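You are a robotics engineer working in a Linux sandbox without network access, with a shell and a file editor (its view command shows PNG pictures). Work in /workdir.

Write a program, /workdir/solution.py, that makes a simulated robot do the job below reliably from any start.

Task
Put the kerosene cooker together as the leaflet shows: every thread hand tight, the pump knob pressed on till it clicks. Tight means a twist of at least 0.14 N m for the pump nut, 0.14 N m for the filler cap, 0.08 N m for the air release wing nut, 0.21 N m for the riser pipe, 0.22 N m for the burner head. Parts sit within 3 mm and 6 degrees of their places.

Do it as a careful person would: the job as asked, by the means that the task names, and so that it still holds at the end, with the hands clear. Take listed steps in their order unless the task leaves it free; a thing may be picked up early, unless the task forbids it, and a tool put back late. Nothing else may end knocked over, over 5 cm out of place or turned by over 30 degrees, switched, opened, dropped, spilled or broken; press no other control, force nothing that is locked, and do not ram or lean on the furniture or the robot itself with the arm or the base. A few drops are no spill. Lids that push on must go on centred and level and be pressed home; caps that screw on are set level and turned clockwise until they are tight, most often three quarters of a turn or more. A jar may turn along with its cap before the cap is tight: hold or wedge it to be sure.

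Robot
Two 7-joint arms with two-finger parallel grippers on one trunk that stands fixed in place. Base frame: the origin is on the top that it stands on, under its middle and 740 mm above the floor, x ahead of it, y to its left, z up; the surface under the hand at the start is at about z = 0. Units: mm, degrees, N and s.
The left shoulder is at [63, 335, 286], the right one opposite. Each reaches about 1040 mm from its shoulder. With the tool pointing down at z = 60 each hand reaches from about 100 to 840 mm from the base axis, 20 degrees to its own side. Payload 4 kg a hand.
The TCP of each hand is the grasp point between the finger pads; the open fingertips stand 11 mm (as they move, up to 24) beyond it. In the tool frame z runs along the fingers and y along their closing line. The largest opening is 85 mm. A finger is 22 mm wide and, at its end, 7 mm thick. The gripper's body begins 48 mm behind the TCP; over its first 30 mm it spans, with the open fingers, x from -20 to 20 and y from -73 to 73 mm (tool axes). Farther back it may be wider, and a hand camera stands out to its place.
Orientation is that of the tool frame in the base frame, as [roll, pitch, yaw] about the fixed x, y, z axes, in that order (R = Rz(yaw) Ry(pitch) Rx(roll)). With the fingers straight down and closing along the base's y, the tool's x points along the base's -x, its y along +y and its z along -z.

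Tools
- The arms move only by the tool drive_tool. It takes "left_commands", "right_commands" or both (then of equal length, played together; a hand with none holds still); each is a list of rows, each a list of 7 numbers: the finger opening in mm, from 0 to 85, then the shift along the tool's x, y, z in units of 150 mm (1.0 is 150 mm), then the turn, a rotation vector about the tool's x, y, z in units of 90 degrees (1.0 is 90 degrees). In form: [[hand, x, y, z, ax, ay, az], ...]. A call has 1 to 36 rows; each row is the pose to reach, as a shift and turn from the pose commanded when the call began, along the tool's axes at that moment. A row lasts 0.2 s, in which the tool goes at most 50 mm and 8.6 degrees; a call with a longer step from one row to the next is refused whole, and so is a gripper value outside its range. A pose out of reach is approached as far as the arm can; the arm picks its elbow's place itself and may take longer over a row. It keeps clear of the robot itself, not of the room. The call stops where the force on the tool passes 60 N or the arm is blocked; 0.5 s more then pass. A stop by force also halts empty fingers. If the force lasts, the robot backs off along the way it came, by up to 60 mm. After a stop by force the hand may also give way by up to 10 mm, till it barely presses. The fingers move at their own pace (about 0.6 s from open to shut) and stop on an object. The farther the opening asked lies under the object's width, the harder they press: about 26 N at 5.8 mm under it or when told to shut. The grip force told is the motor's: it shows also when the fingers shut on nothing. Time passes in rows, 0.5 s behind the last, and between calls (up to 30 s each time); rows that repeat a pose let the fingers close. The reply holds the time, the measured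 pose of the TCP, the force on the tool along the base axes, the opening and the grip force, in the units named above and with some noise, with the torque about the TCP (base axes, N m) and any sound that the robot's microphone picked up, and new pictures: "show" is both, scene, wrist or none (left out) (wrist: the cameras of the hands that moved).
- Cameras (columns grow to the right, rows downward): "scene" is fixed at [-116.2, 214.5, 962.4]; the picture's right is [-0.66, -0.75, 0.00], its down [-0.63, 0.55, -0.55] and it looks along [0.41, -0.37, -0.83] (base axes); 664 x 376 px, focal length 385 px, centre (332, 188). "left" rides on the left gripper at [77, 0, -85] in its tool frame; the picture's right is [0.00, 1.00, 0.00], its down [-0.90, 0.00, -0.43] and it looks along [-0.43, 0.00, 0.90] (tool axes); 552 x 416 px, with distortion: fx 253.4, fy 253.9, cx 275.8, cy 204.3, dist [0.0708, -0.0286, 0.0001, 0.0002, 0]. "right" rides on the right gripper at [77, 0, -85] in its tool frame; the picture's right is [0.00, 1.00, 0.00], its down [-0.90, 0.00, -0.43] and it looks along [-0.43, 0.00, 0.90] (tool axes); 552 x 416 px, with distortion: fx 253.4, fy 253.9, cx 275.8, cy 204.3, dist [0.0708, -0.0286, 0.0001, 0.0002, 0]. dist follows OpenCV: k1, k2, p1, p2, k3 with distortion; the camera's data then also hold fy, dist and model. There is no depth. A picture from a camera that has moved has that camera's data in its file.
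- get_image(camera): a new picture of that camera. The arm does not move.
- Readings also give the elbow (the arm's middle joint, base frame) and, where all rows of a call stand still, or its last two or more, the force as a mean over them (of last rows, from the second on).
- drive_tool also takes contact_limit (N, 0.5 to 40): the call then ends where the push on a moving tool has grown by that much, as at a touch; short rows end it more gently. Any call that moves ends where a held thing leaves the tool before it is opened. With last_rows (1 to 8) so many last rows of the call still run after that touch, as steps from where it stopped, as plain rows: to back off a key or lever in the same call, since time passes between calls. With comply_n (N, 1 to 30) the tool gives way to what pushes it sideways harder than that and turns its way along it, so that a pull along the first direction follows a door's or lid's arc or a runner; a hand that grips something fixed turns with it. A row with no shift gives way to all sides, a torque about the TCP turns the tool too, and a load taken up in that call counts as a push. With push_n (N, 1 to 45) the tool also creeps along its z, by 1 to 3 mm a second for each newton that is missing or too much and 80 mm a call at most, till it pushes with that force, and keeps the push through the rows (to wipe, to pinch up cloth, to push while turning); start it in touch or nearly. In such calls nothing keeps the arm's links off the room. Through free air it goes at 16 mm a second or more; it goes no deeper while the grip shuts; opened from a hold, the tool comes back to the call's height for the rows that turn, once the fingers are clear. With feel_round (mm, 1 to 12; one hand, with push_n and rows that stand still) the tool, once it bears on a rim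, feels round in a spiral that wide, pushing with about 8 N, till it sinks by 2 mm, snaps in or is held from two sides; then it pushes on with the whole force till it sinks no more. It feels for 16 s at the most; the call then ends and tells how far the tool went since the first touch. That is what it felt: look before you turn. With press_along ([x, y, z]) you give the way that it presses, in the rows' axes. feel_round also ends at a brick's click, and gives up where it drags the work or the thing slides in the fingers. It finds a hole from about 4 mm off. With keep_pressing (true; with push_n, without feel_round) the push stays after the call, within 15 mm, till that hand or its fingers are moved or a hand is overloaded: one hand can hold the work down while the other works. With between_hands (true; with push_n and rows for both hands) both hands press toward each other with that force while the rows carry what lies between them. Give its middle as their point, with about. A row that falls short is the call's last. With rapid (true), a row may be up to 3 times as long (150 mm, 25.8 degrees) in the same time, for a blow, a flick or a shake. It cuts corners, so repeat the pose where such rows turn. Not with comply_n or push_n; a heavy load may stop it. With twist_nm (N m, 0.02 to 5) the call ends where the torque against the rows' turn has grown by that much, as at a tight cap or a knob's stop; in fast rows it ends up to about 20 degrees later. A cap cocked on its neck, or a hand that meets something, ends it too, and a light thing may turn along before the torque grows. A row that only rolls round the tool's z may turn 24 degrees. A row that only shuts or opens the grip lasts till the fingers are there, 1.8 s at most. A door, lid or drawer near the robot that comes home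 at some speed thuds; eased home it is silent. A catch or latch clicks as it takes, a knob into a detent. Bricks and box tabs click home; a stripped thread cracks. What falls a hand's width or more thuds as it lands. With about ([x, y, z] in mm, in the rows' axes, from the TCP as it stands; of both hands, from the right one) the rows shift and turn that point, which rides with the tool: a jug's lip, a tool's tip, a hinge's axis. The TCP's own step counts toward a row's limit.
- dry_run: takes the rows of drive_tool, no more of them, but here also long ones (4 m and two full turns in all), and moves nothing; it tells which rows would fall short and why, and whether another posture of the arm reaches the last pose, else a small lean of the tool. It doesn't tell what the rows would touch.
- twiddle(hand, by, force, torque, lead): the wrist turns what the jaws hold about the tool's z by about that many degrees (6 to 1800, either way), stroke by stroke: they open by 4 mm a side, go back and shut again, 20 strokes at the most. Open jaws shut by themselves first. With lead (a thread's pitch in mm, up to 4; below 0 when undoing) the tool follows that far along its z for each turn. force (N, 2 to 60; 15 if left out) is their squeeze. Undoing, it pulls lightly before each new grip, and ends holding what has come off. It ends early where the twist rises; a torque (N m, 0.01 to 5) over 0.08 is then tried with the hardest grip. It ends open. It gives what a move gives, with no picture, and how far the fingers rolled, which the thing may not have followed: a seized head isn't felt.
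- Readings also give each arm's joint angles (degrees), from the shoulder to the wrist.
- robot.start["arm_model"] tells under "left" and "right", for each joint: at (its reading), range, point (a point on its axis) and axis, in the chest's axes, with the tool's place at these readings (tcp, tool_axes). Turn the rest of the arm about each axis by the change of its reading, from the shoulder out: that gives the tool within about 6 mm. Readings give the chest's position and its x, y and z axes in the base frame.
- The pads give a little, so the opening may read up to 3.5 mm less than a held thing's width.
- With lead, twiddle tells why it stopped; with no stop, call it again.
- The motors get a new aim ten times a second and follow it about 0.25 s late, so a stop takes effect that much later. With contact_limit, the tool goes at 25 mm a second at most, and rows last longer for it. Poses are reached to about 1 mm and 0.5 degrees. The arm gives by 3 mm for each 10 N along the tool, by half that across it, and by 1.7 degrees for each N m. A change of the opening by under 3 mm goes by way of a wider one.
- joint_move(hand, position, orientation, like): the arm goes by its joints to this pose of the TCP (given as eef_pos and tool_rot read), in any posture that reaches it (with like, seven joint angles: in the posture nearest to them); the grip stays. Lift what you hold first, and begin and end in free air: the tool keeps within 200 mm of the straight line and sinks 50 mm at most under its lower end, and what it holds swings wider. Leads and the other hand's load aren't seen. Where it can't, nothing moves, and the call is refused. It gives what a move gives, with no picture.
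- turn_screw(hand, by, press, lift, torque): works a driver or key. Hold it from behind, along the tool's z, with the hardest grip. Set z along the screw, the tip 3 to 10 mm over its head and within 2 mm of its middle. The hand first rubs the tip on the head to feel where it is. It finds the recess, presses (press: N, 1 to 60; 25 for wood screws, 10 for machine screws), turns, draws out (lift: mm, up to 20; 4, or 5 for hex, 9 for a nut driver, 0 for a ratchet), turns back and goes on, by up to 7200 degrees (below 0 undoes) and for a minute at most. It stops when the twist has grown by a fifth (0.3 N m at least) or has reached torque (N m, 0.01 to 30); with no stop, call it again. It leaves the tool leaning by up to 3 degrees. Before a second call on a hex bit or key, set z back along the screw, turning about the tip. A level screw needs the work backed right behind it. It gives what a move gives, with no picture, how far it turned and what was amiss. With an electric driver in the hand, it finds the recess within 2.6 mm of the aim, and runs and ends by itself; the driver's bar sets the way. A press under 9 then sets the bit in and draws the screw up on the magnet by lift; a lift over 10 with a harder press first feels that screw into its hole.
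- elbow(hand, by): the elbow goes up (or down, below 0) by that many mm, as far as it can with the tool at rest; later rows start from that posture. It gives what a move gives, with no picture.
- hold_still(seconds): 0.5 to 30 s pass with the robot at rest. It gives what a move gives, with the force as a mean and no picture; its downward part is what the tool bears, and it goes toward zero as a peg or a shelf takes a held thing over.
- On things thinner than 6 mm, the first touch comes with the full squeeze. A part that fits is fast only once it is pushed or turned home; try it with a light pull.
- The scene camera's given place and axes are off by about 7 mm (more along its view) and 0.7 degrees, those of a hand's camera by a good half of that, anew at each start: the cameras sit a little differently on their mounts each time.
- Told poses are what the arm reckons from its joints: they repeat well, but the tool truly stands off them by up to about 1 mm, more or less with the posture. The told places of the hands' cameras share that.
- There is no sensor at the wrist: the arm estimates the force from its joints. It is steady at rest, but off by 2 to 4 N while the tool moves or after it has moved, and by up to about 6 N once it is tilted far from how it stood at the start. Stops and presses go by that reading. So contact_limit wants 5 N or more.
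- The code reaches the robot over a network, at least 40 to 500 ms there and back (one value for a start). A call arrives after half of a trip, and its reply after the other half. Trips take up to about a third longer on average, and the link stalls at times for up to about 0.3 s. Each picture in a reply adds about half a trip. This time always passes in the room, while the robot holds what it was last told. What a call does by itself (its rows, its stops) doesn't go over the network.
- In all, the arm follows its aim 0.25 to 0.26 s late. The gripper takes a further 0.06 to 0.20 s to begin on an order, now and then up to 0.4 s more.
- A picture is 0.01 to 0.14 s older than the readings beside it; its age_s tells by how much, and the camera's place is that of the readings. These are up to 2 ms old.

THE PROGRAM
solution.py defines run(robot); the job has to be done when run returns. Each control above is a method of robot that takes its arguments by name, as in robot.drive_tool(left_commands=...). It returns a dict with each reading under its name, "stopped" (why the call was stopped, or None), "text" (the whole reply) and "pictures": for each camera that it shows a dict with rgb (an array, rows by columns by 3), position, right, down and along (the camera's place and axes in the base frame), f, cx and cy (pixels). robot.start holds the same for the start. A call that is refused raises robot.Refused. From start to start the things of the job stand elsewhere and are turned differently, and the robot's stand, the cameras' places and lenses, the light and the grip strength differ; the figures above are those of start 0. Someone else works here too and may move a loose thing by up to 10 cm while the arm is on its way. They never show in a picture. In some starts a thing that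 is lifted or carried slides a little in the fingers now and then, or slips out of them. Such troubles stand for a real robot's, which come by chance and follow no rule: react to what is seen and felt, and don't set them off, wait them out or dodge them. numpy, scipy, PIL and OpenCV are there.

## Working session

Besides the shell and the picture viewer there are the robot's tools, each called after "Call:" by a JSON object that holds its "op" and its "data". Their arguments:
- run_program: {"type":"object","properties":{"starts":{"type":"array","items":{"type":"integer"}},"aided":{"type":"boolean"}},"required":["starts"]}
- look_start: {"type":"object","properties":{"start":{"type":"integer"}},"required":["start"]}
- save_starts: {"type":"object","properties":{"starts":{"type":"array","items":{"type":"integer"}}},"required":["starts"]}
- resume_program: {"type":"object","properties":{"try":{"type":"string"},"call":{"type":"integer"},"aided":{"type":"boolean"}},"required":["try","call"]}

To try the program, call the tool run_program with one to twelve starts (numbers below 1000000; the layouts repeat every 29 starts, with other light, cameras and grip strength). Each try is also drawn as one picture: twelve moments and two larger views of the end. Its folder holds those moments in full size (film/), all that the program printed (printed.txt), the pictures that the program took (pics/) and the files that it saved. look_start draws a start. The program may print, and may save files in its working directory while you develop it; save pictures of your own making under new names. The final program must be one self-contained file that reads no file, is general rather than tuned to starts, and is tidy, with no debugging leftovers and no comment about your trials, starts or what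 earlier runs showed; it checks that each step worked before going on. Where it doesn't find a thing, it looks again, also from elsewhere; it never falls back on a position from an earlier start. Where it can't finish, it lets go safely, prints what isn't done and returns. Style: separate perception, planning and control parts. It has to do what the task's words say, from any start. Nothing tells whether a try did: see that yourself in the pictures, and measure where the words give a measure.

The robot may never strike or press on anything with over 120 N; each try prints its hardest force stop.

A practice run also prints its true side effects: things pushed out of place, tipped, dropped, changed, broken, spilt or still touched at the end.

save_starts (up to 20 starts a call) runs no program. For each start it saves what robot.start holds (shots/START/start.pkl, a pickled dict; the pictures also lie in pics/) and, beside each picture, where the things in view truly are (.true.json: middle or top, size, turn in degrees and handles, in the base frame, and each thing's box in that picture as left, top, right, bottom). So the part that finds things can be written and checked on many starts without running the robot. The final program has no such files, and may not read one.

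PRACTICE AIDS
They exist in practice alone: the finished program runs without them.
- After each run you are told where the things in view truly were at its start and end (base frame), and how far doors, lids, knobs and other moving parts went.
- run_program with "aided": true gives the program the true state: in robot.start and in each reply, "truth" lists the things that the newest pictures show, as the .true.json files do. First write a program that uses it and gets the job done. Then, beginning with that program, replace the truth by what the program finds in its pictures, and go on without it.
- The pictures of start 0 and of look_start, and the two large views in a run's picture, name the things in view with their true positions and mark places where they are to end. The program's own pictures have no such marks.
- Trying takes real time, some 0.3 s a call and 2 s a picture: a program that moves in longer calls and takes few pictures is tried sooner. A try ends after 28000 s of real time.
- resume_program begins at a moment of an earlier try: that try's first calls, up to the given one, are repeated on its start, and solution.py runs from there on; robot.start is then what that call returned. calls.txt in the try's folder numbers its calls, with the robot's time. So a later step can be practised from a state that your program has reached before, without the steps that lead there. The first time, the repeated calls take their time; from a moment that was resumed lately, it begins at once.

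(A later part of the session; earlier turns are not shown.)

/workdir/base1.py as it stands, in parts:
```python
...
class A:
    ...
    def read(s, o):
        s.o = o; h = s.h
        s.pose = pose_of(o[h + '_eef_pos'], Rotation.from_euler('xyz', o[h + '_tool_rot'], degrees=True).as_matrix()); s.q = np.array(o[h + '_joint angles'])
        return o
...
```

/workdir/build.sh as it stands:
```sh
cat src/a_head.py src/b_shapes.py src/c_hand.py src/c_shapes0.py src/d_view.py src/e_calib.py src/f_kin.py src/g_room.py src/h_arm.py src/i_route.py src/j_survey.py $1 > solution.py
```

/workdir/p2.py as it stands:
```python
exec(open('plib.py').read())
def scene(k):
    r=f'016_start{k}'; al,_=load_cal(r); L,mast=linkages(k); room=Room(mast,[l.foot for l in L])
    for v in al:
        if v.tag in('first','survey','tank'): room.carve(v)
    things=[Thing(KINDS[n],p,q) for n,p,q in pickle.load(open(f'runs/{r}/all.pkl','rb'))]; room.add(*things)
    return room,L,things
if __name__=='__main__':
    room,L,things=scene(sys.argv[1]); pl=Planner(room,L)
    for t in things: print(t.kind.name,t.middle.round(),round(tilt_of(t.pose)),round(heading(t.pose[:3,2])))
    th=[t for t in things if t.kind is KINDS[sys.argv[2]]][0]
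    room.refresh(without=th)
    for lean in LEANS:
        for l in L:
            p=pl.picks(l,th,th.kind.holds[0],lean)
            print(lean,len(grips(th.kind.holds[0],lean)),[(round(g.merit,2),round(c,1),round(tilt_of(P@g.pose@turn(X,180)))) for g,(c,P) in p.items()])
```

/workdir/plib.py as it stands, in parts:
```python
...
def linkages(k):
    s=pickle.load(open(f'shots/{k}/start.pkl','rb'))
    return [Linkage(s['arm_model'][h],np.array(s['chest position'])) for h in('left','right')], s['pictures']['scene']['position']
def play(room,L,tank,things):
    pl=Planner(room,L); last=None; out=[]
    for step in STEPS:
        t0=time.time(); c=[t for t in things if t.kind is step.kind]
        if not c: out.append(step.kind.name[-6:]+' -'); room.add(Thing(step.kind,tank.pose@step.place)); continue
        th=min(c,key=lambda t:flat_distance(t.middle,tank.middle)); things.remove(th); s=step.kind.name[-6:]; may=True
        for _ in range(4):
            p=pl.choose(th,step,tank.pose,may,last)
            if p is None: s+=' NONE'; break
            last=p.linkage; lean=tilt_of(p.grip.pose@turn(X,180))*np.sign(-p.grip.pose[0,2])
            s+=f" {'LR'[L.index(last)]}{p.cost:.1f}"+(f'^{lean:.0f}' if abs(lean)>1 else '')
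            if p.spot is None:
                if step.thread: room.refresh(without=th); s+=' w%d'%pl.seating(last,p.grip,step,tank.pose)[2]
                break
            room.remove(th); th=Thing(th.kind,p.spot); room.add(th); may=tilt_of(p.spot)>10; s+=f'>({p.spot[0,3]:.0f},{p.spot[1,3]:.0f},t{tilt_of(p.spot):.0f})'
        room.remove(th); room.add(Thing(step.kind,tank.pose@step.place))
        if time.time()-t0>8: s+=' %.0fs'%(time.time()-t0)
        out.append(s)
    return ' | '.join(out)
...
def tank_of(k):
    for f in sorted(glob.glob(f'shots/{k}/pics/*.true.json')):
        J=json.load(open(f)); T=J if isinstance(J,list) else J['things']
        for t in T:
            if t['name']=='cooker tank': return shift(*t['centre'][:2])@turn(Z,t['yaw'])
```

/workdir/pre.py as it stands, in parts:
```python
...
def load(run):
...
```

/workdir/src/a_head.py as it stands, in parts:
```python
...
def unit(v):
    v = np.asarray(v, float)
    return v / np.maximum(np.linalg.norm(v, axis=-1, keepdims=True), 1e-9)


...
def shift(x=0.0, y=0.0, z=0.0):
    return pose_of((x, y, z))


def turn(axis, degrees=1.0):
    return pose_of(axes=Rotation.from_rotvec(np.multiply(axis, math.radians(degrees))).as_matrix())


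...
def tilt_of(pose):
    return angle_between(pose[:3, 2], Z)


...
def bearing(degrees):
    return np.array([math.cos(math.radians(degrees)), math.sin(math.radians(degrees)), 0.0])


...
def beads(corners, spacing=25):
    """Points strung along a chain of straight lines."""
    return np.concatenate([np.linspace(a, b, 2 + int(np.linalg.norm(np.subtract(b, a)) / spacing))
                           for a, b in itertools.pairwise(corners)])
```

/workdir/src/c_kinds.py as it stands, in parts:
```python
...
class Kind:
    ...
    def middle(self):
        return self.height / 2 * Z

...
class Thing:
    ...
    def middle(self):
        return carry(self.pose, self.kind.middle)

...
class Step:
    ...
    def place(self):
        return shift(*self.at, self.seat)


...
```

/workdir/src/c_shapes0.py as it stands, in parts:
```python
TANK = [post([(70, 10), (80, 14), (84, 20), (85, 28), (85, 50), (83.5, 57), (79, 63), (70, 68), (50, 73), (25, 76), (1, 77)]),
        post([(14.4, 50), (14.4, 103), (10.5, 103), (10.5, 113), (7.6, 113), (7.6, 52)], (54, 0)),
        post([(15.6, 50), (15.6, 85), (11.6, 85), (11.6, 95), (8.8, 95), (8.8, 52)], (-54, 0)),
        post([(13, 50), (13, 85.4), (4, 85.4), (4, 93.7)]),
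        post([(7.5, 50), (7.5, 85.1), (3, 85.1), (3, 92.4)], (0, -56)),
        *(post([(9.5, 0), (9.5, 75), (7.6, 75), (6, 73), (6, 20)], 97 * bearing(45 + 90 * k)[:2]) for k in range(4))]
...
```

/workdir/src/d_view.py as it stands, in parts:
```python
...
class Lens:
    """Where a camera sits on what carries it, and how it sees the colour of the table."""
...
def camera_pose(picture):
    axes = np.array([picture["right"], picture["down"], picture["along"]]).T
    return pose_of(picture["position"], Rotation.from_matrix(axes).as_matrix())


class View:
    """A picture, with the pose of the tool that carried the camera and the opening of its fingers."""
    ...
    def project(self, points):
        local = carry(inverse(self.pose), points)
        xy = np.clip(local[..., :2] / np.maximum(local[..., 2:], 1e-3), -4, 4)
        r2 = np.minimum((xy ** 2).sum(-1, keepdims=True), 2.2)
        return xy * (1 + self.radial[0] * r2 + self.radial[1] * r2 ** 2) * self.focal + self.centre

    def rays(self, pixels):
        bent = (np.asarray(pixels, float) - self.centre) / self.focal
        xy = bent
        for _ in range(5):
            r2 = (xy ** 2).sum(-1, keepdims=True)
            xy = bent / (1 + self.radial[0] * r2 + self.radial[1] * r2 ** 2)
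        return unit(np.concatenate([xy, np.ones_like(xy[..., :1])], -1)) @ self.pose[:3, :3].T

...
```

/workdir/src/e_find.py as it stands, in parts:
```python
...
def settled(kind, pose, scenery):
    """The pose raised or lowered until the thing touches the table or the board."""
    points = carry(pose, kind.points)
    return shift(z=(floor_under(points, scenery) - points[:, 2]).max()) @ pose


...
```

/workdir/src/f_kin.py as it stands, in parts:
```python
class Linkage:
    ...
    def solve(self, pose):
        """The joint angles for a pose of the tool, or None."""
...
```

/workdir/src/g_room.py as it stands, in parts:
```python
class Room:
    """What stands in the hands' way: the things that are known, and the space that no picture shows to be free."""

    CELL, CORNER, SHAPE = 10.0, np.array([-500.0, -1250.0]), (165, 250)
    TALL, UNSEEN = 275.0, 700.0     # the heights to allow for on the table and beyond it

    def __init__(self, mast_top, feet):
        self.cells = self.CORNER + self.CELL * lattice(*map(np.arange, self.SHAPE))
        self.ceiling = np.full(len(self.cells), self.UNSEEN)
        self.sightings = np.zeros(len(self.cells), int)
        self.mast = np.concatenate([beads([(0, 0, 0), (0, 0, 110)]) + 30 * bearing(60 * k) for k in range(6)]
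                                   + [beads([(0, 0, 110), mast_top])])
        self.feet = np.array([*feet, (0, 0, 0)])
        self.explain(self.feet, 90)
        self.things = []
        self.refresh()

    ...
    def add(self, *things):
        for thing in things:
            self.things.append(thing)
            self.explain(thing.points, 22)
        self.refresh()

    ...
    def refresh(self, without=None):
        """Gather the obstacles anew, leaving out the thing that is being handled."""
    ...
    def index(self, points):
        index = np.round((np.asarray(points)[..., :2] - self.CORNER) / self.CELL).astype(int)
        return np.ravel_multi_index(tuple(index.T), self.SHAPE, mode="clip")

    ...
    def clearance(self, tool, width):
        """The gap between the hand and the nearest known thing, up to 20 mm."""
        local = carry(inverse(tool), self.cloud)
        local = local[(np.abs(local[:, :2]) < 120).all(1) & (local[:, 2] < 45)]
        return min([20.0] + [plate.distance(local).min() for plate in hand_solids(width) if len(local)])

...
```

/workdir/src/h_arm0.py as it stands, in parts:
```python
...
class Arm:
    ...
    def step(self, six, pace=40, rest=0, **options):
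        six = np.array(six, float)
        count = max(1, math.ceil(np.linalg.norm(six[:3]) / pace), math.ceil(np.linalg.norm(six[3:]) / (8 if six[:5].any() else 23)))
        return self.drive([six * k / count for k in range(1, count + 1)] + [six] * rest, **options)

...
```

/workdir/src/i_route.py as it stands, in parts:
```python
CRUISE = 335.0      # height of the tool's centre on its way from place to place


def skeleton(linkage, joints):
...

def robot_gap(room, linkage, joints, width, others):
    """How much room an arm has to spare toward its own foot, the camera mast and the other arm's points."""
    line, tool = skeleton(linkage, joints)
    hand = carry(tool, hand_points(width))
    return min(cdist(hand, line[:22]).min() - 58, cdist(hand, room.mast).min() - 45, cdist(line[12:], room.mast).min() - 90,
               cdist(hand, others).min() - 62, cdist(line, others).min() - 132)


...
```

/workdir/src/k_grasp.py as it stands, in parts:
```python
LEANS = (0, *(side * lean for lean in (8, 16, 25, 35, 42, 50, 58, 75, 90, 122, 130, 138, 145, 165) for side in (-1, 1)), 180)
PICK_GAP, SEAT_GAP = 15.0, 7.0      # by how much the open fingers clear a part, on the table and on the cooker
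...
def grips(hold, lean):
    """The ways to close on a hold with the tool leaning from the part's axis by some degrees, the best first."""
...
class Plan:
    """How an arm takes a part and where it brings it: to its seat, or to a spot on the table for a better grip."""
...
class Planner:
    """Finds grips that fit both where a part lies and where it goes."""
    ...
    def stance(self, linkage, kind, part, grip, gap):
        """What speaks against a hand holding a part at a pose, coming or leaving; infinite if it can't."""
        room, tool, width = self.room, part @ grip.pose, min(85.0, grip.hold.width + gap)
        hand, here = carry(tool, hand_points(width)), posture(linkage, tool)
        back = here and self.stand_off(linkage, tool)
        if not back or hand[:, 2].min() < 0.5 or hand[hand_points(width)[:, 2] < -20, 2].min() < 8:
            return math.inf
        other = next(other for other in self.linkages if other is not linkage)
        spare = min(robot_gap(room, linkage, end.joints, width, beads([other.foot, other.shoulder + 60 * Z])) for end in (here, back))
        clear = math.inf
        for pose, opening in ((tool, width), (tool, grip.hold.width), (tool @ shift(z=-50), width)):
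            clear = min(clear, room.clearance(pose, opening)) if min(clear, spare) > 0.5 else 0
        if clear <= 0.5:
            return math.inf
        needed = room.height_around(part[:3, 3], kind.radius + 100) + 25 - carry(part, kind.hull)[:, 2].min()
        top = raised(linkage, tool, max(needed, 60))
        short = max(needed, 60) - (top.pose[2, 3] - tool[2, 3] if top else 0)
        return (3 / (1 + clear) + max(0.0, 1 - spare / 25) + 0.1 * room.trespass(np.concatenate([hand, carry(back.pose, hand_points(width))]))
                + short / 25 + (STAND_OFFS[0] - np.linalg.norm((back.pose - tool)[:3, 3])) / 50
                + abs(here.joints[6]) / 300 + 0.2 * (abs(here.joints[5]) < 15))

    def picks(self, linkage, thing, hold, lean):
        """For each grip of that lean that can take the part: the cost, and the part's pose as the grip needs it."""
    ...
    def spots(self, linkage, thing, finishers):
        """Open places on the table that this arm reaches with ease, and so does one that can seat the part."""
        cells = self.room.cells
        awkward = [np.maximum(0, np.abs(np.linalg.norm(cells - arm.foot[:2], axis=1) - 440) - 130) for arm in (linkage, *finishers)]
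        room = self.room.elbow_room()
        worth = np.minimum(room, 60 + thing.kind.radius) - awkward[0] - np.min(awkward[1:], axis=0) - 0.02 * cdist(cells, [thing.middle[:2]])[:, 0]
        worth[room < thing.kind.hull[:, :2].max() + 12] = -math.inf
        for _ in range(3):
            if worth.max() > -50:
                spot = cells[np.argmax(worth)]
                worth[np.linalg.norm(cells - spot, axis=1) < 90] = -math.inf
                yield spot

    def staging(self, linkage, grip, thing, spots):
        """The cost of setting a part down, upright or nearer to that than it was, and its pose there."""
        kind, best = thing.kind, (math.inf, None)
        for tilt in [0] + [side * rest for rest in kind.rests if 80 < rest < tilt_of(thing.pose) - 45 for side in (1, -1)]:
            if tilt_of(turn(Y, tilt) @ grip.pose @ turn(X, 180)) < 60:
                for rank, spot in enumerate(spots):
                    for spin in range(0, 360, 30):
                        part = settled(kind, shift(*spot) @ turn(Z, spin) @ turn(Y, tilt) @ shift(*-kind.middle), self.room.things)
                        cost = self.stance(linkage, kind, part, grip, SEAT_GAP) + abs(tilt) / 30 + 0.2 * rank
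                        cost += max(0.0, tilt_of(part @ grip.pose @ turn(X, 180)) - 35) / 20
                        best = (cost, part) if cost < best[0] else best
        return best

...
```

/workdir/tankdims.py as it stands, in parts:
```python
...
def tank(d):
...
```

View /workdir/tmp/m.png

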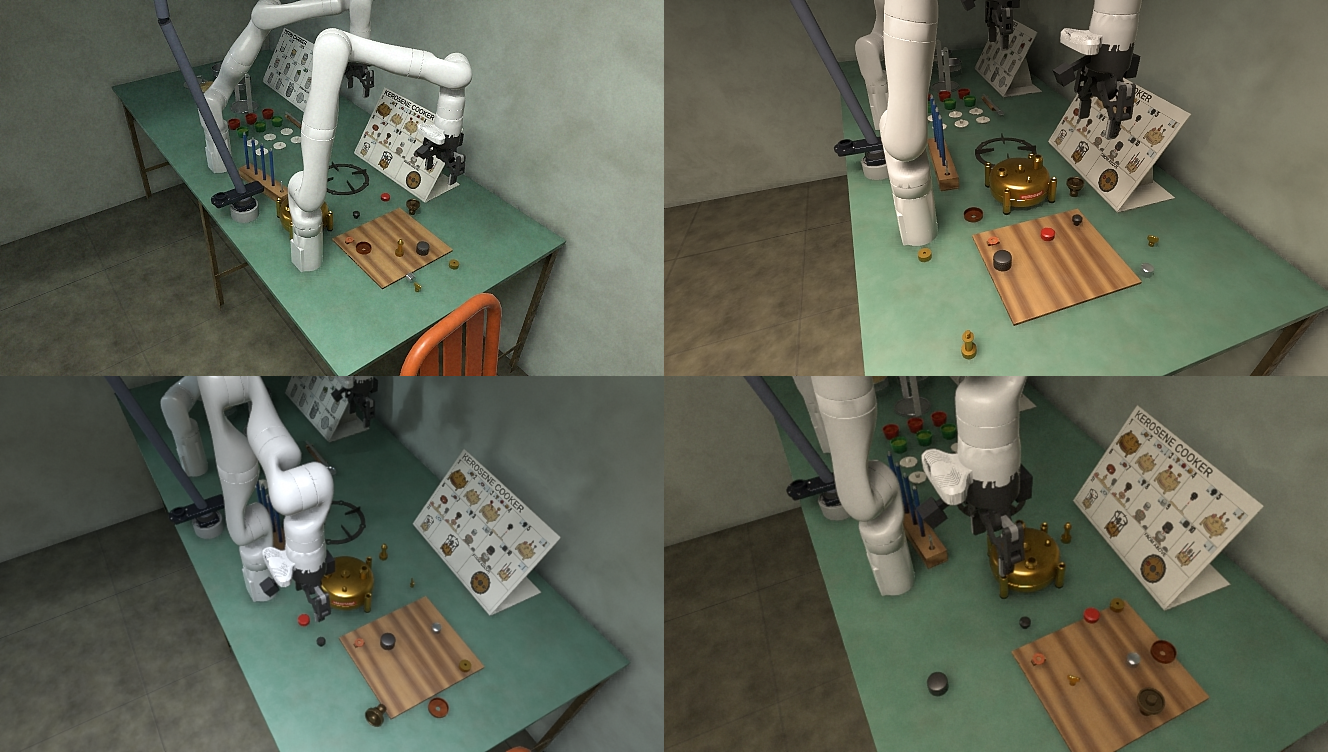

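```bash
cd /workdir; cat > p5.py <<'EOF'
exec(open('plib.py').read())
pts={3:[(243,197),(165,22)],5:[(209,150),(133,0)],18:[(205,505-376),(117,0)],25:[(826-664,485-376),(752-664,0)]}
N=[];D=[]
for k,(a,b) in pts.items():
    p=pickle.load(open(f'shots/{k}/start.pkl','rb'))['pictures']['scene']; v=View(p,Lens(camera_pose(p))); sc=np.array(v.rgb.shape[1::-1])/[664,376]
    r=v.rays(np.array([a,b])*sc); n=unit(np.cross(*r)); N.append(n); D.append(n@v.eye); print(k,n,n@v.eye)
N=np.array(N);D=np.array(D)
for z in (110,400,700): print(z,np.linalg.lstsq(N[:,:2],D-N[:,2]*z,rcond=None)[:2])
ims=[]
for k in (21,17,12,15):
    p=pickle.load(open(f'shots/{k}/start.pkl','rb'))['pictures']['scene']; v=View(p,Lens(camera_pose(p))); im=np.asarray(p['rgb'])[:,:,::-1].copy()
    for q in v.project(beads([(0,0,110),(-200,0,700)],40)): cv2.circle(im,tuple(q.astype(int)),2,(255,0,255),-1)
    ims.append(cv2.resize(im,(664,376)))
cv2.imwrite('tmp/m.png',np.vstack([np.hstack(ims[:2]),np.hstack(ims[2:])]))
EOF
python p5.py
```

```text
3 [ 0.95 -0.21  0.23] 19.22982446728828
5 [0.97 0.12 0.21] 7.830596888749483
18 [0.97 0.07 0.24] 39.487978994310794
25 [0.97 0.14 0.21] 2.274094211706274
110 (array([ -7.01, -24.71]), array([607.88]))
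400 (array([-74.78, -14.68]), array([306.13]))
700 (array([-144.88,   -4.3 ]), array([102.74]))
```

```bash
cd /workdir; python - <<'EOF'
s=open('src/g_room.py').read()
s=s.replace('''    TALL, UNSEEN = 275.0, 700.0     # the heights to allow for on the table and beyond it

    def __init__(self, mast_top, feet):''','''    TALL, UNSEEN = 275.0, 700.0     # the heights to allow for on the table and beyond it

    def __init__(self, feet):''')
s=s.replace('''        self.mast = np.concatenate([beads([(0, 0, 0), (0, 0, 110)]) + 30 * bearing(60 * k) for k in range(6)]
                                   + [beads([(0, 0, 110), mast_top])])
''','')
open('src/g_room.py','w').write(s)
s=open('src/i_route.py').read()
s=s.replace('''CRUISE = 335.0      # height of the tool's centre on its way from place to place
''','''CRUISE = 335.0      # height of the tool's centre on its way from place to place
MAST = np.concatenate([beads([(0, 0, 0), (0, 0, 110)]) + 30 * bearing(60 * k) for k in range(6)] + [beads([(0, 0, 110), (-190, 0, 900)])])
''').replace('room.mast','MAST').replace('def robot_gap(room, linkage','def robot_gap(linkage').replace('robot_gap(room, linkage','robot_gap(linkage')
open('src/i_route.py','w').write(s)
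s=open('src/k_grasp.py').read().replace('robot_gap(room, linkage','robot_gap(linkage'); open('src/k_grasp.py','w').write(s)
for f in ('plib.py','p1.py','p2.py','p3.py'):
    s=open(f).read().replace('Room(mast,','Room('); open(f,'w').write(s)
EOF
time python p3.py | grep -v '] $'
```

```text
3 [ 151. -162.]  nut -/-  leg -/-
18 [ 276. -455.]  cap -/-
25 [ 356. -442.] pipe -/2.3:80
real	2m31.675s
user	2m31.500s
sys	0m0.137s
```

```bash
cd /workdir; python - <<'EOF'
s=open('src/k_grasp.py').read()
old=s[s.index("    def staging(self"):]
new='''    def staging(self, linkage, grip, thing, tilts, spots):
        """The cost of setting a part down at one of some tilts, and its pose there."""
        kind, best = thing.kind, (math.inf, None)
        for tilt in tilts:
            slant = tilt_of(turn(Y, tilt) @ grip.pose @ turn(X, 180))
            for (rank, spot), spin in itertools.product(enumerate(spots), range(0, 360, 30)) if slant < 60 else ():
                cost = abs(tilt) / 30 + 0.2 * rank + max(0.0, slant - 35) / 20
                cost += 2 * (0 < abs(tilt) < 180) * abs(bearing(spin)[:2] @ unit(spot - linkage.foot[:2]))
                if cost < best[0]:
                    part = settled(kind, shift(*spot) @ turn(Z, spin) @ turn(Y, tilt) @ shift(*-kind.middle), self.room.things)
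                    best = min(best, (cost + self.stance(linkage, kind, part, grip, SEAT_GAP), part), key=lambda entry: entry[0])
        return best

    def choose(self, thing, step, tank, most_tilt, last_used):
        """The best plan for a part, or None; it may be set down on the way at any tilt up to `most_tilt`."""
        self.room.refresh(without=thing)
        kind, plain = thing.kind, grips(thing.kind.holds[0], 0)[0]
        seating = lru_cache(maxsize=None)(lambda linkage, grip: self.seating(linkage, grip, step, tank)[0])
        tilts = sorted({side * rest for rest in kind.rests for side in (1, -1) if rest <= most_tilt and rest in kind.steady})

        @lru_cache(maxsize=None)
        def spots(linkage):
            finishers = [arm for arm in self.linkages if seating(arm, plain) < math.inf]
            return list(self.spots(linkage, thing, finishers or self.linkages))

        best = Plan(math.inf, None, None, None)
        for lean, hold, linkage in itertools.product(LEANS, kind.holds, self.linkages):
            direct = abs(lean) / (2.5 if step.thread else 4 if tilts else 12) + 0.5 * (linkage is not last_used)
            if abs(lean) > 60 or step.thread and hold is not kind.holds[0]:
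                direct = math.inf
            staged = 5 + abs(lean) / 40 if tilts else math.inf
            if min(direct, staged) + 0.6 < best.cost and abs(abs(lean) - tilt_of(thing.pose)) < 62:
                for grip, (cost, part) in self.picks(linkage, thing, hold, lean).items():
                    if cost + direct < best.cost:
                        best = min(best, Plan(cost + direct + seating(linkage, grip), linkage, grip, part), key=lambda plan: plan.cost)
                    if cost + staged < best.cost:
                        extra, spot = self.staging(linkage, grip, thing, tilts, spots(linkage))
                        best = min(best, Plan(cost + staged + extra, linkage, grip, part, spot), key=lambda plan: plan.cost)
        self.room.refresh()
        return best if best.cost < math.inf else None
'''
s=s.replace(old,new); open('src/k_grasp.py','w').write(s)
EOF
grep -n "rests" src/*.py | cut -c1-170
```

```text
src/c_kinds.py:26:    rests: tuple = (0,)         # the tilts at which it can lie still
src/e_find.py:165:            for tilt in kind.rests if tilt in (0, 180) for spin in spins for floor in floors]
src/e_find.py:170:    ways = [turn(Z, spin) @ turn(X, tilt) for tilt in kind.rests if tilt not in (0, 180)
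src/e_find.py:226:    for pose in chart.outline_poses(kind, 6, turn(X, kind.rests[0]), 360, 4):
src/k_grasp.py:145:        tilts = sorted({side * rest for rest in kind.rests for side in (1, -1) if rest <= most_tilt and rest in kind.steady})
```

```bash
cd /workdir; python - <<'EOF'
s=open('src/k_grasp.py').read()
s=s.replace(" if rest <= most_tilt and rest in kind.steady})"," if rest <= most_tilt})").replace("4 if tilts else 12","4 if 0 in tilts else 12")
open('src/k_grasp.py','w').write(s)
for f in ('p1.py','plib.py'):
    s=open(f).read().replace("may=True","may=tilt_of(th.pose)+10").replace("may=tilt_of(p.spot)>10","may=tilt_of(p.spot)-45"); open(f,'w').write(s)
EOF
(python p1.py 0 3 18 21 > tmp/a.txt 2>&1 &  python p1.py 2 4 24 9 > tmp/b.txt 2>&1; wait; cat tmp/a.txt tmp/b.txt)
```

```text
0 washer L2.5 | lunger L1.3 | ng nut R5.7^8 w180 | er cap R3.0 w230 | mp nut R3.0 w240 | p knob L1.1 | r pipe R12.0^-90>(334,-477,t94) L10.8^35>(480,-20,t0) L3.2 w80 9s | g dish R3.1 | r head R1.3 w240 | er cap R11.7^75>(485,19,t90) R12.4^-58>(490,10,t0) R2.4 9s | er cap R2.1 | er leg R0.6 | er leg R0.6 | er leg R0.6 | er leg R1.4 | upport R0.7 32s
3 washer L2.6 | lunger L1.2 | ng nut R5.9>(140,-630,t0) NONE | er cap L3.1 w230 | mp nut R6.3>(320,-150,t0) L2.9 w230 | p knob L0.5 | r pipe R6.9>(280,90,t0) L3.8 w80 | g dish L4.6^-8 | r head R1.7 w240 | er cap R2.8 | er cap R2.1 | er leg R0.6 | er leg R0.6 | er leg R1.9^8 | er leg R1.4 | upport R0.6 26s
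18 washer R2.5 | lunger R3.7^35 | ng nut R2.0 w180 | er cap R7.7^25>(40,-640,t0) R7.0^8 w60 | mp nut R3.0 w240 | p knob R0.7 | r pipe R3.1 w80 | g dish R1.2 | r head R14.8^-130>(95,-830,t71) R11.1^-58>(70,-830,t0) R1.4 w200 12s | er cap R2.6 | er cap R2.1 | er leg R1.4^8 | er leg R0.6 | er leg R0.6 | er leg R0.6 | upport R0.6 29s
21 washer R2.4 | lunger L1.0 | ng nut L2.6 w180 | er cap L3.1 w230 | mp nut L8.8^25>(170,-30,t0) L3.0 w240 | p knob R1.0 | r pipe R3.9 w80 | g dish R2.1 | r head L1.9 w240 | er cap R2.9 | er cap R2.1 | er leg L1.1 | er leg - | er leg - | er leg - | upport R1.7 21s
2 washer R7.3^16 | lunger R2.4^8 | ng nut R1.9 w180 | er cap R2.8 w240 | mp nut R3.0 w240 | p knob R0.6 | r pipe R11.5^-90>(386,-523,t94) R12.1^-58>(370,-550,t0) R4.0 w80 10s | g dish R1.4 | r head L5.7^-8 w110 | er cap R5.3^8 | er cap R15.0^-138>(283,-553,t90) R10.4^-42>(270,-560,t0) R2.1 11s | er leg R0.6 | er leg R0.6 | er leg R0.6 | er leg R0.6 | upport R0.6 39s
4 washer L2.4 | lunger L0.4 | ng nut L2.0 w180 | er cap L2.8 w230 | mp nut R7.3^16>(520,-530,t0) R2.4 w230 | p knob L14.0^122>(112,-170,t90) NONE | r pipe L3.2 w80 | g dish L1.3 | r head R1.7 w240 | er cap R2.6 | er cap R2.0 | er leg R0.6 | er leg R1.6^-8 | er leg L2.1^8 | er leg - | upport L0.6 28s
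24 washer R2.5 | lunger R2.7^16 | ng nut R1.9 w180 | er cap R2.8 w230 | mp nut L3.5 w240 | p knob L14.7^122>(259,-36,t90) L10.5^50>(270,-30,t0) L0.6 12s | r pipe L3.8 w80 | g dish L2.1 | r head L9.1^58>(470,-60,t0) L1.3 w240 | er cap L2.4 | er cap L3.2 | er leg L1.6^8 | er leg L1.5^8 | er leg L0.7 | er leg L0.6 | upport L0.6 36s
9 washer L2.6 | lunger L1.3 | ng nut L1.8 w180 | er cap R8.4^35>(250,-30,t0) R2.6 w230 | mp nut L3.0 w240 | p knob R1.0 | r pipe R3.9 w80 | g dish L1.7 | r head R7.7^-42>(500,-400,t0) R1.2 w240 | er cap R2.4 | er cap R2.1 | er leg R0.6 | er leg R0.6 | er leg R0.8 | er leg L3.0^16 | upport L0.8 20s
```

```bash
cd /workdir; cat > p6.py <<'EOF'
exec(open('plib.py').read())
k=3;L,mast=linkages(k); room=Room([l.foot for l in L]); room.ceiling[:]=0; tank=tank_of(k)
room.add(Thing(TANK,tank),Thing(PLUNGER,tank@STEPS[1].place)); pl=Planner(room,L); step=STEPS[2]
for l,o in zip(L,L[::-1]):
  for lean in (0,8,-8,16,-16,25,-25):
    g=grips(WING_NUT.holds[0],lean)[0]; s=''
    for spin in range(0,360,10):
        P=tank@step.place@shift(z=1)@turn(Z,spin); j=l.solve(P@g.pose)
        if j is None: s+='k'; continue
        if robot_gap(l,j,32,beads([o.foot,o.shoulder+60*Z]))<.5: s+='r'; continue
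        if room.clearance(P@g.pose,32)<.5: s+='c'; continue
        s+='.' if pl.stance(l,WING_NUT,P,g,28)<math.inf else 'x'
    print(lean,s)
EOF
python p6.py
```

```text
0 ..........kkk.......rrrrrrrrrr......
8 ..........kkk.....rrrrrrrrrrrrrr....
-8 rrrrrrrrrrkkkr........rrrrrr........
16 ...........k......rrrrrrrrrrrrrr....
-16 rrrrrrrrrrkkkr.........r..r.........
25 ...........k......rrrrrrrrrrrrrrx...
-25 rrrrrrrrrrkkkrx.....................
0 kkkkkkkkkkkkkkkkkkkkkkkkkkkkkkkkkkkk
8 kkkkkkkkkkkkkkkkkkkkkkkkkkkkkkkkkkkk
-8 kkkkkkkkkkkkkkkkkkkkkkkkkkkkkkkkkkkk
16 kkkkkkkkkkkkkkkkkkkkkkkkkkkkkkkkkkkk
-16 kkkkkkkkkkkkkkkkkkkkkkkkkkkkkkkkkkkk
25 k............kkkkkkkkkkkkkkkkkkkkkkk
-25 kkkkkkkkkkkkkkkkkkk..kkkkkkkkk.kkkkk
```

```bash
cd /workdir; python - <<'EOF'
s=open('src/k_grasp.py').read()
s=s.replace('''            finishers = [arm for arm in self.linkages if seating(arm, plain) < math.inf]
            return list(self.spots(linkage, thing, finishers or self.linkages))
''','''            able = ([arm for arm in self.linkages if seating(arm, grip) < math.inf] for lean in LEANS[:7] for grip in grips(kind.holds[0], lean)[:1])
            return list(self.spots(linkage, thing, next(filter(None, able), self.linkages)))
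''').replace("        kind, plain = thing.kind, grips(thing.kind.holds[0], 0)[0]\n","        kind = thing.kind\n")
s=s.replace('''        worth = np.minimum(room, 60 + thing.kind.radius) - awkward[0] - np.min(awkward[1:], axis=0) - 0.02 * cdist(cells, [thing.middle[:2]])[:, 0]
''','''        worth = np.minimum(room, 80 + thing.kind.radius) - awkward[0] - np.min(awkward[1:], axis=0) - 0.02 * cdist(cells, [thing.middle[:2]])[:, 0]
        worth += 0.4 * np.minimum(0, cdist(cells, self.room.feet[:, :2]).min(1) - 280)
''').replace("if worth.max() > -50:","if worth.max() > -120:")
open('src/k_grasp.py','w').write(s)
EOF
(python p1.py 3 18  > tmp/a.txt 2>&1 &  python p1.py 4 0 > tmp/b.txt 2>&1; wait; cat tmp/a.txt tmp/b.txt)
```

```text
3 washer L2.6 | lunger L1.2 | ng nut R5.8>(270,100,t0) L10.4^-16 w180 | er cap L2.6 w230 | mp nut R6.4>(330,100,t0) L2.9 w230 | p knob L0.5 | r pipe R6.9>(320,120,t0) L3.8 w80 | g dish L4.6^-8 | r head R1.7 w240 | er cap R2.8 | er cap R2.1 | er leg R0.6 | er leg R0.6 | er leg R1.9^8 | er leg R1.4 | upport R0.6 25s
18 washer R2.5 | lunger R3.7^35 | ng nut R2.0 w180 | er cap R7.7^25>(30,-650,t0) R7.0^8 w60 | mp nut R3.0 w240 | p knob R0.7 | r pipe R3.1 w80 | g dish R1.2 | r head R14.8^-130>(75,-830,t71) R16.7^-58>(50,-830,t0) R1.4 w200 | er cap R2.6 | er cap R2.1 | er leg R1.4^8 | er leg R0.6 | er leg R0.6 | er leg R0.6 | upport R0.6 22s
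4 washer L2.4 | lunger L0.4 | ng nut L2.0 w180 | er cap L2.8 w230 | mp nut R7.3^16>(560,-510,t0) R2.4 w230 | p knob L13.7^122>(540,362,t90) R10.6^50>(470,-240,t0) R0.6 9s | r pipe R3.4 w80 | g dish R1.6 | r head R1.2 w240 | er cap R2.6 | er cap R2.0 | er leg R0.6 | er leg R1.6^-8 | er leg L2.1^8 | er leg - | upport L0.6 27s
0 washer L2.5 | lunger L1.3 | ng nut R5.7^8 w180 | er cap R3.0 w230 | mp nut R3.0 w240 | p knob L1.1 | r pipe R12.1^-90>(344,-457,t94) L10.8^35>(610,230,t0) L3.2 w80 | g dish R3.1 | r head R1.3 w240 | er cap R11.4^75>(475,-11,t90) R11.1^-58>(500,-200,t0) R2.4 | er cap R2.1 | er leg R0.6 | er leg R0.6 | er leg R0.6 | er leg R1.4 | upport R0.7 23s
```

```bash
cd /workdir; ls runs | tr '\n' ' '; grep -rhoE "(heard|stopped|sound)['\": =]+[^,}]{3,90}" runs/*/printed.txt runs/*/*.txt 2>/dev/null | sed -E 's/[0-9.]+/N/g' | sort | uniq -c | sort -rn | head -30; cat base1.py | head -90; ls runs/016_start0 | head -20; head -5 runs/016_start0/calls.txt
```

```text
003_start17 004_start17 005_start17 006_start20 007_start12 007_start14 007_start4 007_start9 008_start20 009_start14 010_start14 011_start14 012_start14 013_start4 014_start0 014_start18 014_start21 014_start9 015_start0 015_start18 015_start21 015_start9 016_start0 016_start18 016_start2 016_start21 016_start24 016_start3 016_start4 016_start9      68 stopped stopped in row N (left hand): the arm was blocked (upper arm on something outside); the co
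     20 stopped in row N (left hand): the arm was blocked (upper arm on something outside); the commanded 
      5 stopped': None
      5 stopped in row N (right hand): the force on the tool changed by as much as was asked; the commande
      5 stopped in row N (left hand): the force on the tool changed 
      4 stopped stopped in row N (left hand): the arm was blocked; the commanded pose is now the measured 
      3 stopped in row N (right hand): the force on the tool changed 
      2 stopped stopped in row N (left hand): the arm was blocked (hand on something outside); the command
      2 stopped in row N (right hand): the torque grew by
      2 stopped in row N (right hand): the force on the tool change 
      1 stopped in row N (right hand): the torque grew by the amount asked; the commanded pose is now the 
      1 stopped in row N (right hand): the torque grew by 
      1 stopped in row N (right hand): the force on the tool changed by as much as was asked; the command
      1 stopped in row N (left hand): the force on the tool changed by as much as was asked; the commanded
      1 stopped in row N (left hand): the force on the tool changed by as much as was asked; the commande
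      1 stopped in row N (left hand): the force on the tool changed  
      1 heard': 'snap'
DOWN = turn(Y, 180)
def hand_at(p, cam_bearing): return shift(*p) @ turn(Z, cam_bearing + 180) @ DOWN
def ext(w): return 24.3 - 57.15 * (1 - math.cos(math.asin((w / 2 - 5) / 57.15)))
class A:
    def __init__(s, robot, h):
        s.r = robot; s.h = h; s.k = Linkage(robot.start['arm_model'][h], np.array(robot.start['chest position'])); s.read(robot.start); s.grip = 85.; s.cmd = s.pose
    def read(s, o):
        s.o = o; h = s.h
        s.pose = pose_of(o[h + '_eef_pos'], Rotation.from_euler('xyz', o[h + '_tool_rot'], degrees=True).as_matrix()); s.q = np.array(o[h + '_joint angles'])
        return o
    def say(s, tag=''):
        o, h = s.o, s.h
        e = inverse(s.cmd) @ s.pose
        print(tag, o['time_s'], h[0], o[h+'_eef_pos'], 'err', e[:3,3].round(1), rotation_vector(e).round(1), 'w', o[h+'_width'], o[h+'_gripper_force'], 'F', o[h+'_ft_force'], o[h+'_wrist_torque'], s.q.round().astype(int), o['stopped'] or '', {k: v for k, v in o.items() if not k.startswith(('left', 'right', 'chest', 'time_s', 'text', 'pictures', 'truth', 'stopped'))} or '')
    def jm(s, T):
        q = s.k.solve(T)
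        if q is None: print('no ik'); return None
        try: s.read(s.r.joint_move(hand=s.h, position=T[:3,3].tolist(), orientation=Rotation.from_matrix(T[:3,:3]).as_euler('xyz', degrees=True).tolist(), like=q.tolist()))
        except s.r.Refused as e: print('refused', e); return None
        s.cmd = T; return s.o
    def rows(s, poses, grip=None, **kw):
        if grip is not None: s.grip = grip
        b = inverse(s.cmd); rows = []; prev = np.zeros(3)
        for P in poses:
            rv = rotation_vector(b @ P); n = np.linalg.norm(rv)
            if n > 1e-6: rv = min((rv * (1 + 360 * k / n) for k in (-2, -1, 0, 1, 2)), key=lambda v: np.linalg.norm(v - prev))
            prev = rv
            rows.append([float(v) for v in (s.grip, *((b @ P)[:3,3] / 150), *(rv / 90))])
        o = s.read(s.r.drive_tool(**{s.h + '_commands': rows}, **kw))
        s.cmd = s.pose if o['stopped'] or 'push_n' in kw else poses[-1]
        return o
    def line(s, T, step=45, hold=0, **kw):
        d = inverse(s.cmd) @ T; rv = rotation_vector(d)
        n = max(1, math.ceil(np.linalg.norm(d[:3,3]) / step), math.ceil(np.linalg.norm(rv) / 8))
        return s.rows([s.cmd @ nudge(np.r_[d[:3,3], rv] * k / n) for k in range(1, n + 1)] + [T] * hold, **kw)
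    def roll(s, deg, step=24, **kw):
        n = math.ceil(abs(deg) / step)
        return s.rows([s.cmd @ turn(Z, deg * k / n) for k in range(1, n + 1)], **kw)
all.pkl
calls.txt
film
film.png
large.pkl
log.txt
pics
printed.txt
shots.pkl
small.pkl
solution.py
1 1.3 s drive_tool
2 2.9 s drive_tool
3 3.7 s drive_tool
4 5.3 s drive_tool
5 6.1 s drive_tool
```

```bash
cd /workdir; grep -n -i -B1 -A12 "pan" e*.py | head -90
```

```text
e10.py-49-            T = lambda v: shift(*v[:3]) @ P @ turn(Z, v[3])
e10.py:50:            f = fit_edges(lambda v: [(w, SH[key], T(v), ()) for w in vs], np.zeros(4), [2, 2, .3, 2 if key in ('wing', 'pan') else .01])
e10.py-51-            log('locate', key, f.values, round(f.support, 2)); return T(f.values)
e10.py-52-    def pick(a, key, tipz, width, cam=None, guess=None, at=np.eye(4), gap=16):
e10.py-53-        P = tpose(known[NAMES[key]]) if guess is None else guess
e10.py-54-        az = heading(P[:3, 3] - a.linkage.shoulder)
e10.py-55-        cam = az if cam is None else cam
e10.py-56-        a.opening = min(85, width + gap)
e10.py-57-        P = locate(a, key, cam, guess)
e10.py-58-        g = hand_at(carry(P @ at, [0, 0, tipz + fingertip(width)]), cam)
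e10.py-59-        a.glide(g @ shift(z=-12)); a.glide(g, contact_limit=8)
e10.py-60-        a.grip(0); a.say('shut', g)
e10.py-61-        held = inverse(a.pose) @ P
e10.py-62-        held[1, 3] = 0 if at is not None and np.allclose(at, np.eye(4)) else held[1, 3]
--
e10.py-145-        a.glide(high(a, shift(z=80) @ a.aim))
e10.py:146:    t = known['pan support']; az = heading(np.array(t['centre']) - a.linkage.shoulder); cam = az + wrapped(t['yaw'] - az, 90)
e10.py-147-    at = turn(Z, cam - t['yaw']) @ shift(x=-56)
e10.py:148:    held = pick(a, 'pan', 8, 4, cam=cam, at=at); a.note(robot.hold_still(seconds=2)); a.say('weight')
e10.py-149-    a.glide(high(a, shift(z=70) @ a.aim))
e10.py-150-    ty = heading(tank[:3, 0])
e10.py:151:    hover(a, 'pan', held, (0, 0, 222), 12, cam=az0 + wrapped(ty - az0, 90)); lower(a, held, 32); leave(a, 'pan', 4, (0, 0, 205))
--
e2.py-19-    b.move('left', [450, 100, 330], DOWN)
e2.py:20:    # pan support
e2.py-21-    for p in ([502, 253, 150], [425, 253, 100], [502, 330, 40], [430, 180, 40]):
e2.py-22-        b.move('left', [*p[:2], 250], DOWN)
e2.py-23-        b.move('left', p); b.shot('left')
e2.py-24-        b.move('left', [*p[:2], 250], DOWN)
e2.py-25-    # legs from the front side
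e2.py-26-    for p in ([331, 288, 230], [251, 288, 240], [328, 184, 100]):
e2.py-27-        b.move('left', [*p[:2], 260], DOWN)
e2.py-28-        b.move('left', p); b.shot('left')
e2.py-29-        b.move('left', [*p[:2], 260], DOWN)
e2.py-30-    b.move('left', [450, 300, 330], DOWN)
e2.py-31-    parts = dict(washer=(255,-150,18), dish=(482,-436,7), inner=(196,-153,13), nut=(375,-303,16), knob=(172,-287,13), filler=(475,-144,17), wing=(446,-298,22), riser=(484,-373,40))
e2.py-32-    b.move('right', [400, -400, 300], Rz(-30) @ DOWN)
--
e6.py-49-            T = lambda v: shift(*v[:3]) @ P @ turn(Z, v[3])
e6.py:50:            f = fit_edges(lambda v: [(w, SH[key], T(v), ()) for w in vs], np.zeros(4), [2, 2, .3, 2 if key in ('wing', 'pan') else .01])
e6.py-51-            log('locate', key, f); return T(f.values)
e6.py-52-    def pick(a, key, tipz, width, cam=None, guess=None, at=np.eye(4), gap=16):
e6.py-53-        P = tpose(known[NAMES[key]]) if guess is None else guess
e6.py-54-        az = heading(P[:3, 3] - a.linkage.shoulder)
e6.py-55-        cam = az if cam is None else cam
e6.py-56-        a.opening = min(85, width + gap)
e6.py-57-        P = locate(a, key, cam, guess)
e6.py-58-        g = hand_at(carry(P @ at, [0, 0, tipz + fingertip(width)]), cam)
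e6.py-59-        a.glide(g @ shift(z=-12)); a.say('near', g); a.glide(g, contact_limit=8); a.say('at', g); a.glide(g); a.say('at', g)
e6.py-60-        a.grip(0); a.say('shut', g)
e6.py-61-        held = inverse(a.pose) @ P
e6.py-62-        held[1, 3] = 0 if at is not None and np.allclose(at, np.eye(4)) else held[1, 3]
--
e8.py-37-            T = lambda v: shift(*v[:3]) @ P @ turn(Z, v[3])
e8.py:38:            f = fit_edges(lambda v: [(w, SH[key], T(v), ()) for w in vs], np.zeros(4), [2, 2, .3, 2 if key in ('wing', 'pan') else .01])
e8.py-39-            log('locate', key, f); return T(f.values)
e8.py-40-    def pick(a, key, tipz, width, cam=None, guess=None, at=np.eye(4), gap=16):
e8.py-41-        P = tpose(known[NAMES[key]]) if guess is None else guess
e8.py-42-        az = heading(P[:3, 3] - a.linkage.shoulder)
e8.py-43-        cam = az if cam is None else cam
e8.py-44-        a.opening = min(85, width + gap)
e8.py-45-        P = locate(a, key, cam, guess)
e8.py-46-        g = hand_at(carry(P @ at, [0, 0, tipz + fingertip(width)]), cam)
e8.py-47-        a.glide(g @ shift(z=-12)); a.glide(g, contact_limit=8); a.say('at', g)
e8.py-48-        a.grip(0); a.say('shut', g)
e8.py-49-        held = inverse(a.pose) @ P
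e8.py-50-        held[1, 3] = 0 if at is not None and np.allclose(at, np.eye(4)) else held[1, 3]
```

```bash
cd /workdir; sed -n 60,155p e10.py; grep -h -i -A8 "weight" runs/01[23]*/log.txt runs/01[23]*/printed.txt | cut -c1-260 | head -30; grep -h "stopped in row" runs/*/printed.txt runs/*/log.txt | sed -E 's/.*stopped in row/stopped in row/' | sed -E 's/[0-9.]+/N/g' | cut -c1-260| sort | uniq -c | sort -rn | head
```

```text
        a.grip(0); a.say('shut', g)
        held = inverse(a.pose) @ P
        held[1, 3] = 0 if at is not None and np.allclose(at, np.eye(4)) else held[1, 3]
        a.step([0, 0, -60, 0, 0, 0], pace=15); v = a.look(key + ' held').mask_fingers()
        f = fit_edges(lambda x: [(v, SH[key], v.tool @ held @ nudge(x), ())], np.zeros(6), [1.5, 1.5, 1, 1, 1, .01])
        log('in hand', held[:3, 3], f.values, round(f.support, 2))
        a.glide(high(a, shift(z=(430 if key == 'leg' else 330) - a.pose[2, 3]) @ a.pose))
        return held
    def hover(a, key, held, seat, above, turn_in=0, cam=None):
        nonlocal tank
        p = carry(tank, seat)
        cam = heading(p - a.linkage.shoulder) + turn_in if cam is None else cam
        def goal(dz):
            g = hand_at(carry(tank, seat) + [0, 0, dz], cam); g[:3, 3] -= g[:3, :3] @ held[:3, 3]; return g
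        g = goal(0); g[2, 3] = max(330, g[2, 3] + 130 if key == 'leg' else 0); a.swing(high(a, g))
        a.glide(goal(above + 25)); v = a.look(key + ' hover').mask_fingers()
        T = lambda v: tank @ shift(*v[:3]) @ turn(Z, v[3])
        f = fit_edges(lambda x: [(v, TANK, T(x), [(SH[key], v.tool @ held)] + [(s, tank @ q) for s, q in placed])], np.zeros(4), [1.5, 1.5, .5, 1])
        tank = T(f.values); log('tank', f.values)
        f = fit_edges(lambda x: [(v, SH[key], v.tool @ held @ nudge(x), ())], np.zeros(6), [1.5, 1.5, 1, 1, 1, .01])
        log('in hand', held[:3, 3], f.values, round(f.support, 2))
        a.glide(goal(above))
        a.look(key + ' low')
    def base_z(a, held): return (a.pose @ held)[2, 3]
    def lower(a, held, dist, limit=6):
        a.step([0, 0, dist, 0, 0, 0], pace=2, contact_limit=limit); a.say('lowered'); log('   part z', base_z(a, held))
    def leave(a, key, width, seat):
        a.grip(min(85, width + 12)); a.step([0, 0, -50, 0, 0, 0]); a.look(key + ' left')
        log('TRUTH', [(t['centre'], t['foot_top_z'], t['yaw'], t['tilt']) for t in a.truth if t['name'] in (NAMES[key], 'cooker tank')], 'seat', carry(tank, seat))
        a.step([0, 0, a.pose[2, 3] - max(330, a.pose[2, 3] + 10), 0, 0, 0]); placed.append((SH[key], shift(*seat)))
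    def screw(a, key, held, torque):
        for k in range(4):
            a.note(robot.twiddle(hand=a.side, by=720, force=20, torque=torque, lead=1.5)); a.say('twiddle'); log(a.reply['text'][:700]); a.opening = a.width
            a.look(key + ' screwed'); log('TRUTH', [t for t in a.truth if t['name'] in (NAMES[key], 'cooker tank')])
            if a.reply['stopped']: break

    def arm_for(key):
        t = known[NAMES[key]]
        order = sorted(arms.values(), key=lambda a: flat_distance(t['centre'], a.linkage.shoulder))
        for a in order:
            if all(a.linkage.solve(hand_at([*t['centre'][:2], z], heading(np.array(t['centre']) - a.linkage.shoulder))) is not None for z in (t['foot_top_z'][1] + 10, 250)):
                for b in arms.values():
                    if b is not a and flat_distance(b.pose[:, 3], park[b.side][:, 3]) > 20: b.swing(park[b.side])
                return a
    def tr(a, n):
        a.look(n + ' turning'); return [(t['yaw'], t['foot_top_z'][0], t['tilt']) for N in (NAMES[n], 'cooker tank') for t in a.truth if t['name'] == N]
    def creep(a, n, count, deg):
        out = []
        for k in range(count):
            a.drive([[0, 0, 0, 0, 0, deg]] * 2); ts = [a.torque[2]]; heard = a.reply.get('heard', '')
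            if k % 2: t = tr(a, n); out.append(f"{heading(a.pose[:3, 0]):.0f}:{ts[0]},{a.torque[2]} {heard} {t[0][0] if t else ''}/{t[-1][0] if t else ''}")
            else: out.append(f'{ts[0]} {heard}')
        log(n, ' | '.join(out)); a.say('crept')
    def strokes(a, n, sweep, pitch, gap, count, twist=0.12):
        base = a.aim.copy(); total = 0
        for k in range(count):
            a.step([0, 0, pitch * sweep / 360, 0, 0, sweep], twist_nm=twist)
            done = (heading(base[:3, 0]) - heading(a.pose[:3, 0]) + 10) % 360 - 10; total += done
            if k == 0 or a.reply['stopped']: log(n, 'stroke', k, round(total), a.pose[:3, 3], a.width, a.force, a.torque[2], a.reply.get('heard', ''), (a.reply['stopped'] or '')[:50])
            if a.reply['stopped']: break
            a.grip(gap); a.step([0, 0, 0, 0, 0, -sweep - 4]); a.step([0, 0, 0, 0, 0, 4]); a.grip(0)
        log(tr(a, n))

    a = arm_for('washer'); held = pick(a, 'washer', -2, 24.8, cam=0)
    hover(a, 'washer', held, (0, 0, 85.4), 14); lower(a, held, 16); leave(a, 'washer', 24.8, (0, 0, 85.4))
    a = arm_for('riser'); held = pick(a, 'riser', 4, 27.5)
    hover(a, 'riser', held, (0, 0, 93.7), 4, turn_in=90); lower(a, held, 14)
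    strokes(a, 'riser', 180, 1.25, 34, 16); creep(a, 'riser', 12, 3); leave(a, 'riser', 27.5, (0, 0, 88.4))
    a = arm_for('dish'); held = pick(a, 'dish', 2, 52)
    hover(a, 'dish', held, (0, 0, 152), 5); lower(a, held, 22); leave(a, 'dish', 52, (0, 0, 139.4))
    a = arm_for('head'); held = pick(a, 'head', 32, 50)
    hover(a, 'head', held, (0, 0, 152), 5, turn_in=90); lower(a, held, 20)
    strokes(a, 'head', 180, 1.25, 57, 16); creep(a, 'head', 12, 3); leave(a, 'head', 50, (0, 0, 141.4))
    a = arm_for('inner'); held = pick(a, 'inner', 9, 27)
    hover(a, 'inner', held, (0, 0, 194), 5); lower(a, held, 25); leave(a, 'inner', 27, (0, 0, 180))
    a = arm_for('outer'); held = pick(a, 'outer', 12, 42)
    hover(a, 'outer', held, (0, 0, 203), 5); lower(a, held, 35); leave(a, 'outer', 42, (0, 0, 180))
    R.swing(park['right']); a = L
    legs = [t for t in robot.start['truth'] if t['name'] == 'cooker leg']
    az0 = heading(tank[:3, 3] - a.linkage.shoulder)
    for k, t in zip(sorted(range(4), key=lambda k: -flat_distance(carry(tank, 97 * bearing(45 + 90 * k)), a.linkage.shoulder)), legs):
        known['cooker leg'] = t; az = heading(np.array(t['centre']) - a.linkage.shoulder)
        held = pick(a, 'leg', 155, 12, cam=az + wrapped(t['yaw'] - az, 180), gap=14)
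        seat = 97 * bearing(45 + 90 * k) + [0, 0, 75]
        hover(a, 'leg', held, seat, 5); lower(a, held, 70); leave(a, 'leg', 12, seat - [0, 0, 55])
        a.glide(high(a, shift(z=80) @ a.aim))
    t = known['pan support']; az = heading(np.array(t['centre']) - a.linkage.shoulder); cam = az + wrapped(t['yaw'] - az, 90)
    at = turn(Z, cam - t['yaw']) @ shift(x=-56)
    held = pick(a, 'pan', 8, 4, cam=cam, at=at); a.note(robot.hold_still(seconds=2)); a.say('weight')
    a.glide(high(a, shift(z=70) @ a.aim))
    ty = heading(tank[:3, 0])
    hover(a, 'pan', held, (0, 0, 222), 12, cam=az0 + wrapped(ty - az0, 90)); lower(a, held, 32); leave(a, 'pan', 4, (0, 0, 205))
weight 477.5 l [328.6 270.1 330.1] hd -3  w 4.1 34.2 F [ 0.   0.6 -4.2] [-0.15  0.04  0.04] [ 11  -4  -1 106   0  78  -9]  
tank [-0.28 -0.17  0.29  0.2 ]
in hand [55.94  0.3  32.05] [-0.25 -0.05  0.06 -0.19 -0.18 -0.  ] 0.55
lowered 487.2 l [349.   33.1 248.9] hd -14  w 4.1 33.4 F [ 2.1 -0.6 -2.6] [0.04 0.3  0.09] [ 46  18   0  96   0  66 -32] stopped in row 12 (left hand): the force on the tool changed 
   part z 216.94688995859505
TRUTH [([404.0, 19.0, 57.0], [0.0, 113.0], 166.0, 0), ([403.0, 19.0, 227.0], [216.0, 238.0], -104.0, 0)] seat [403.45  19.36 205.54]
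     44 stopped in row N (left hand): the arm was blocked (upper arm on something outside); the commanded pose is now the measured one
      5 stopped in row N (right hand): the force on the tool changed by as much as was asked; the commanded pose now lies on the row's line, as far along as the tool got {"right joints allow a turn about the tool's z of": [N, -N]}
      5 stopped in row N (left hand): the force on the tool changed 
      3 stopped in row N (right hand): the force on the tool changed 
      2 stopped in row N (right hand): the torque grew by
      2 stopped in row N (right hand): the force on the tool change 
      2 stopped in row N (left hand): the force on the tool changed by as much as was asked; the commanded pose now lies on the row's line, as far along as the tool got {"left joints allow a turn about the tool's z of": [N, -N]}
      2 stopped in row N (left hand): the arm was blocked; the commanded pose is now the measured one
      1 stopped in row N (right hand): the torque grew by the amount asked; the commanded pose is now the measured one {"right joints allow a turn about the tool's z of": [N, -N]}
      1 stopped in row N (right hand): the torque grew by 
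```

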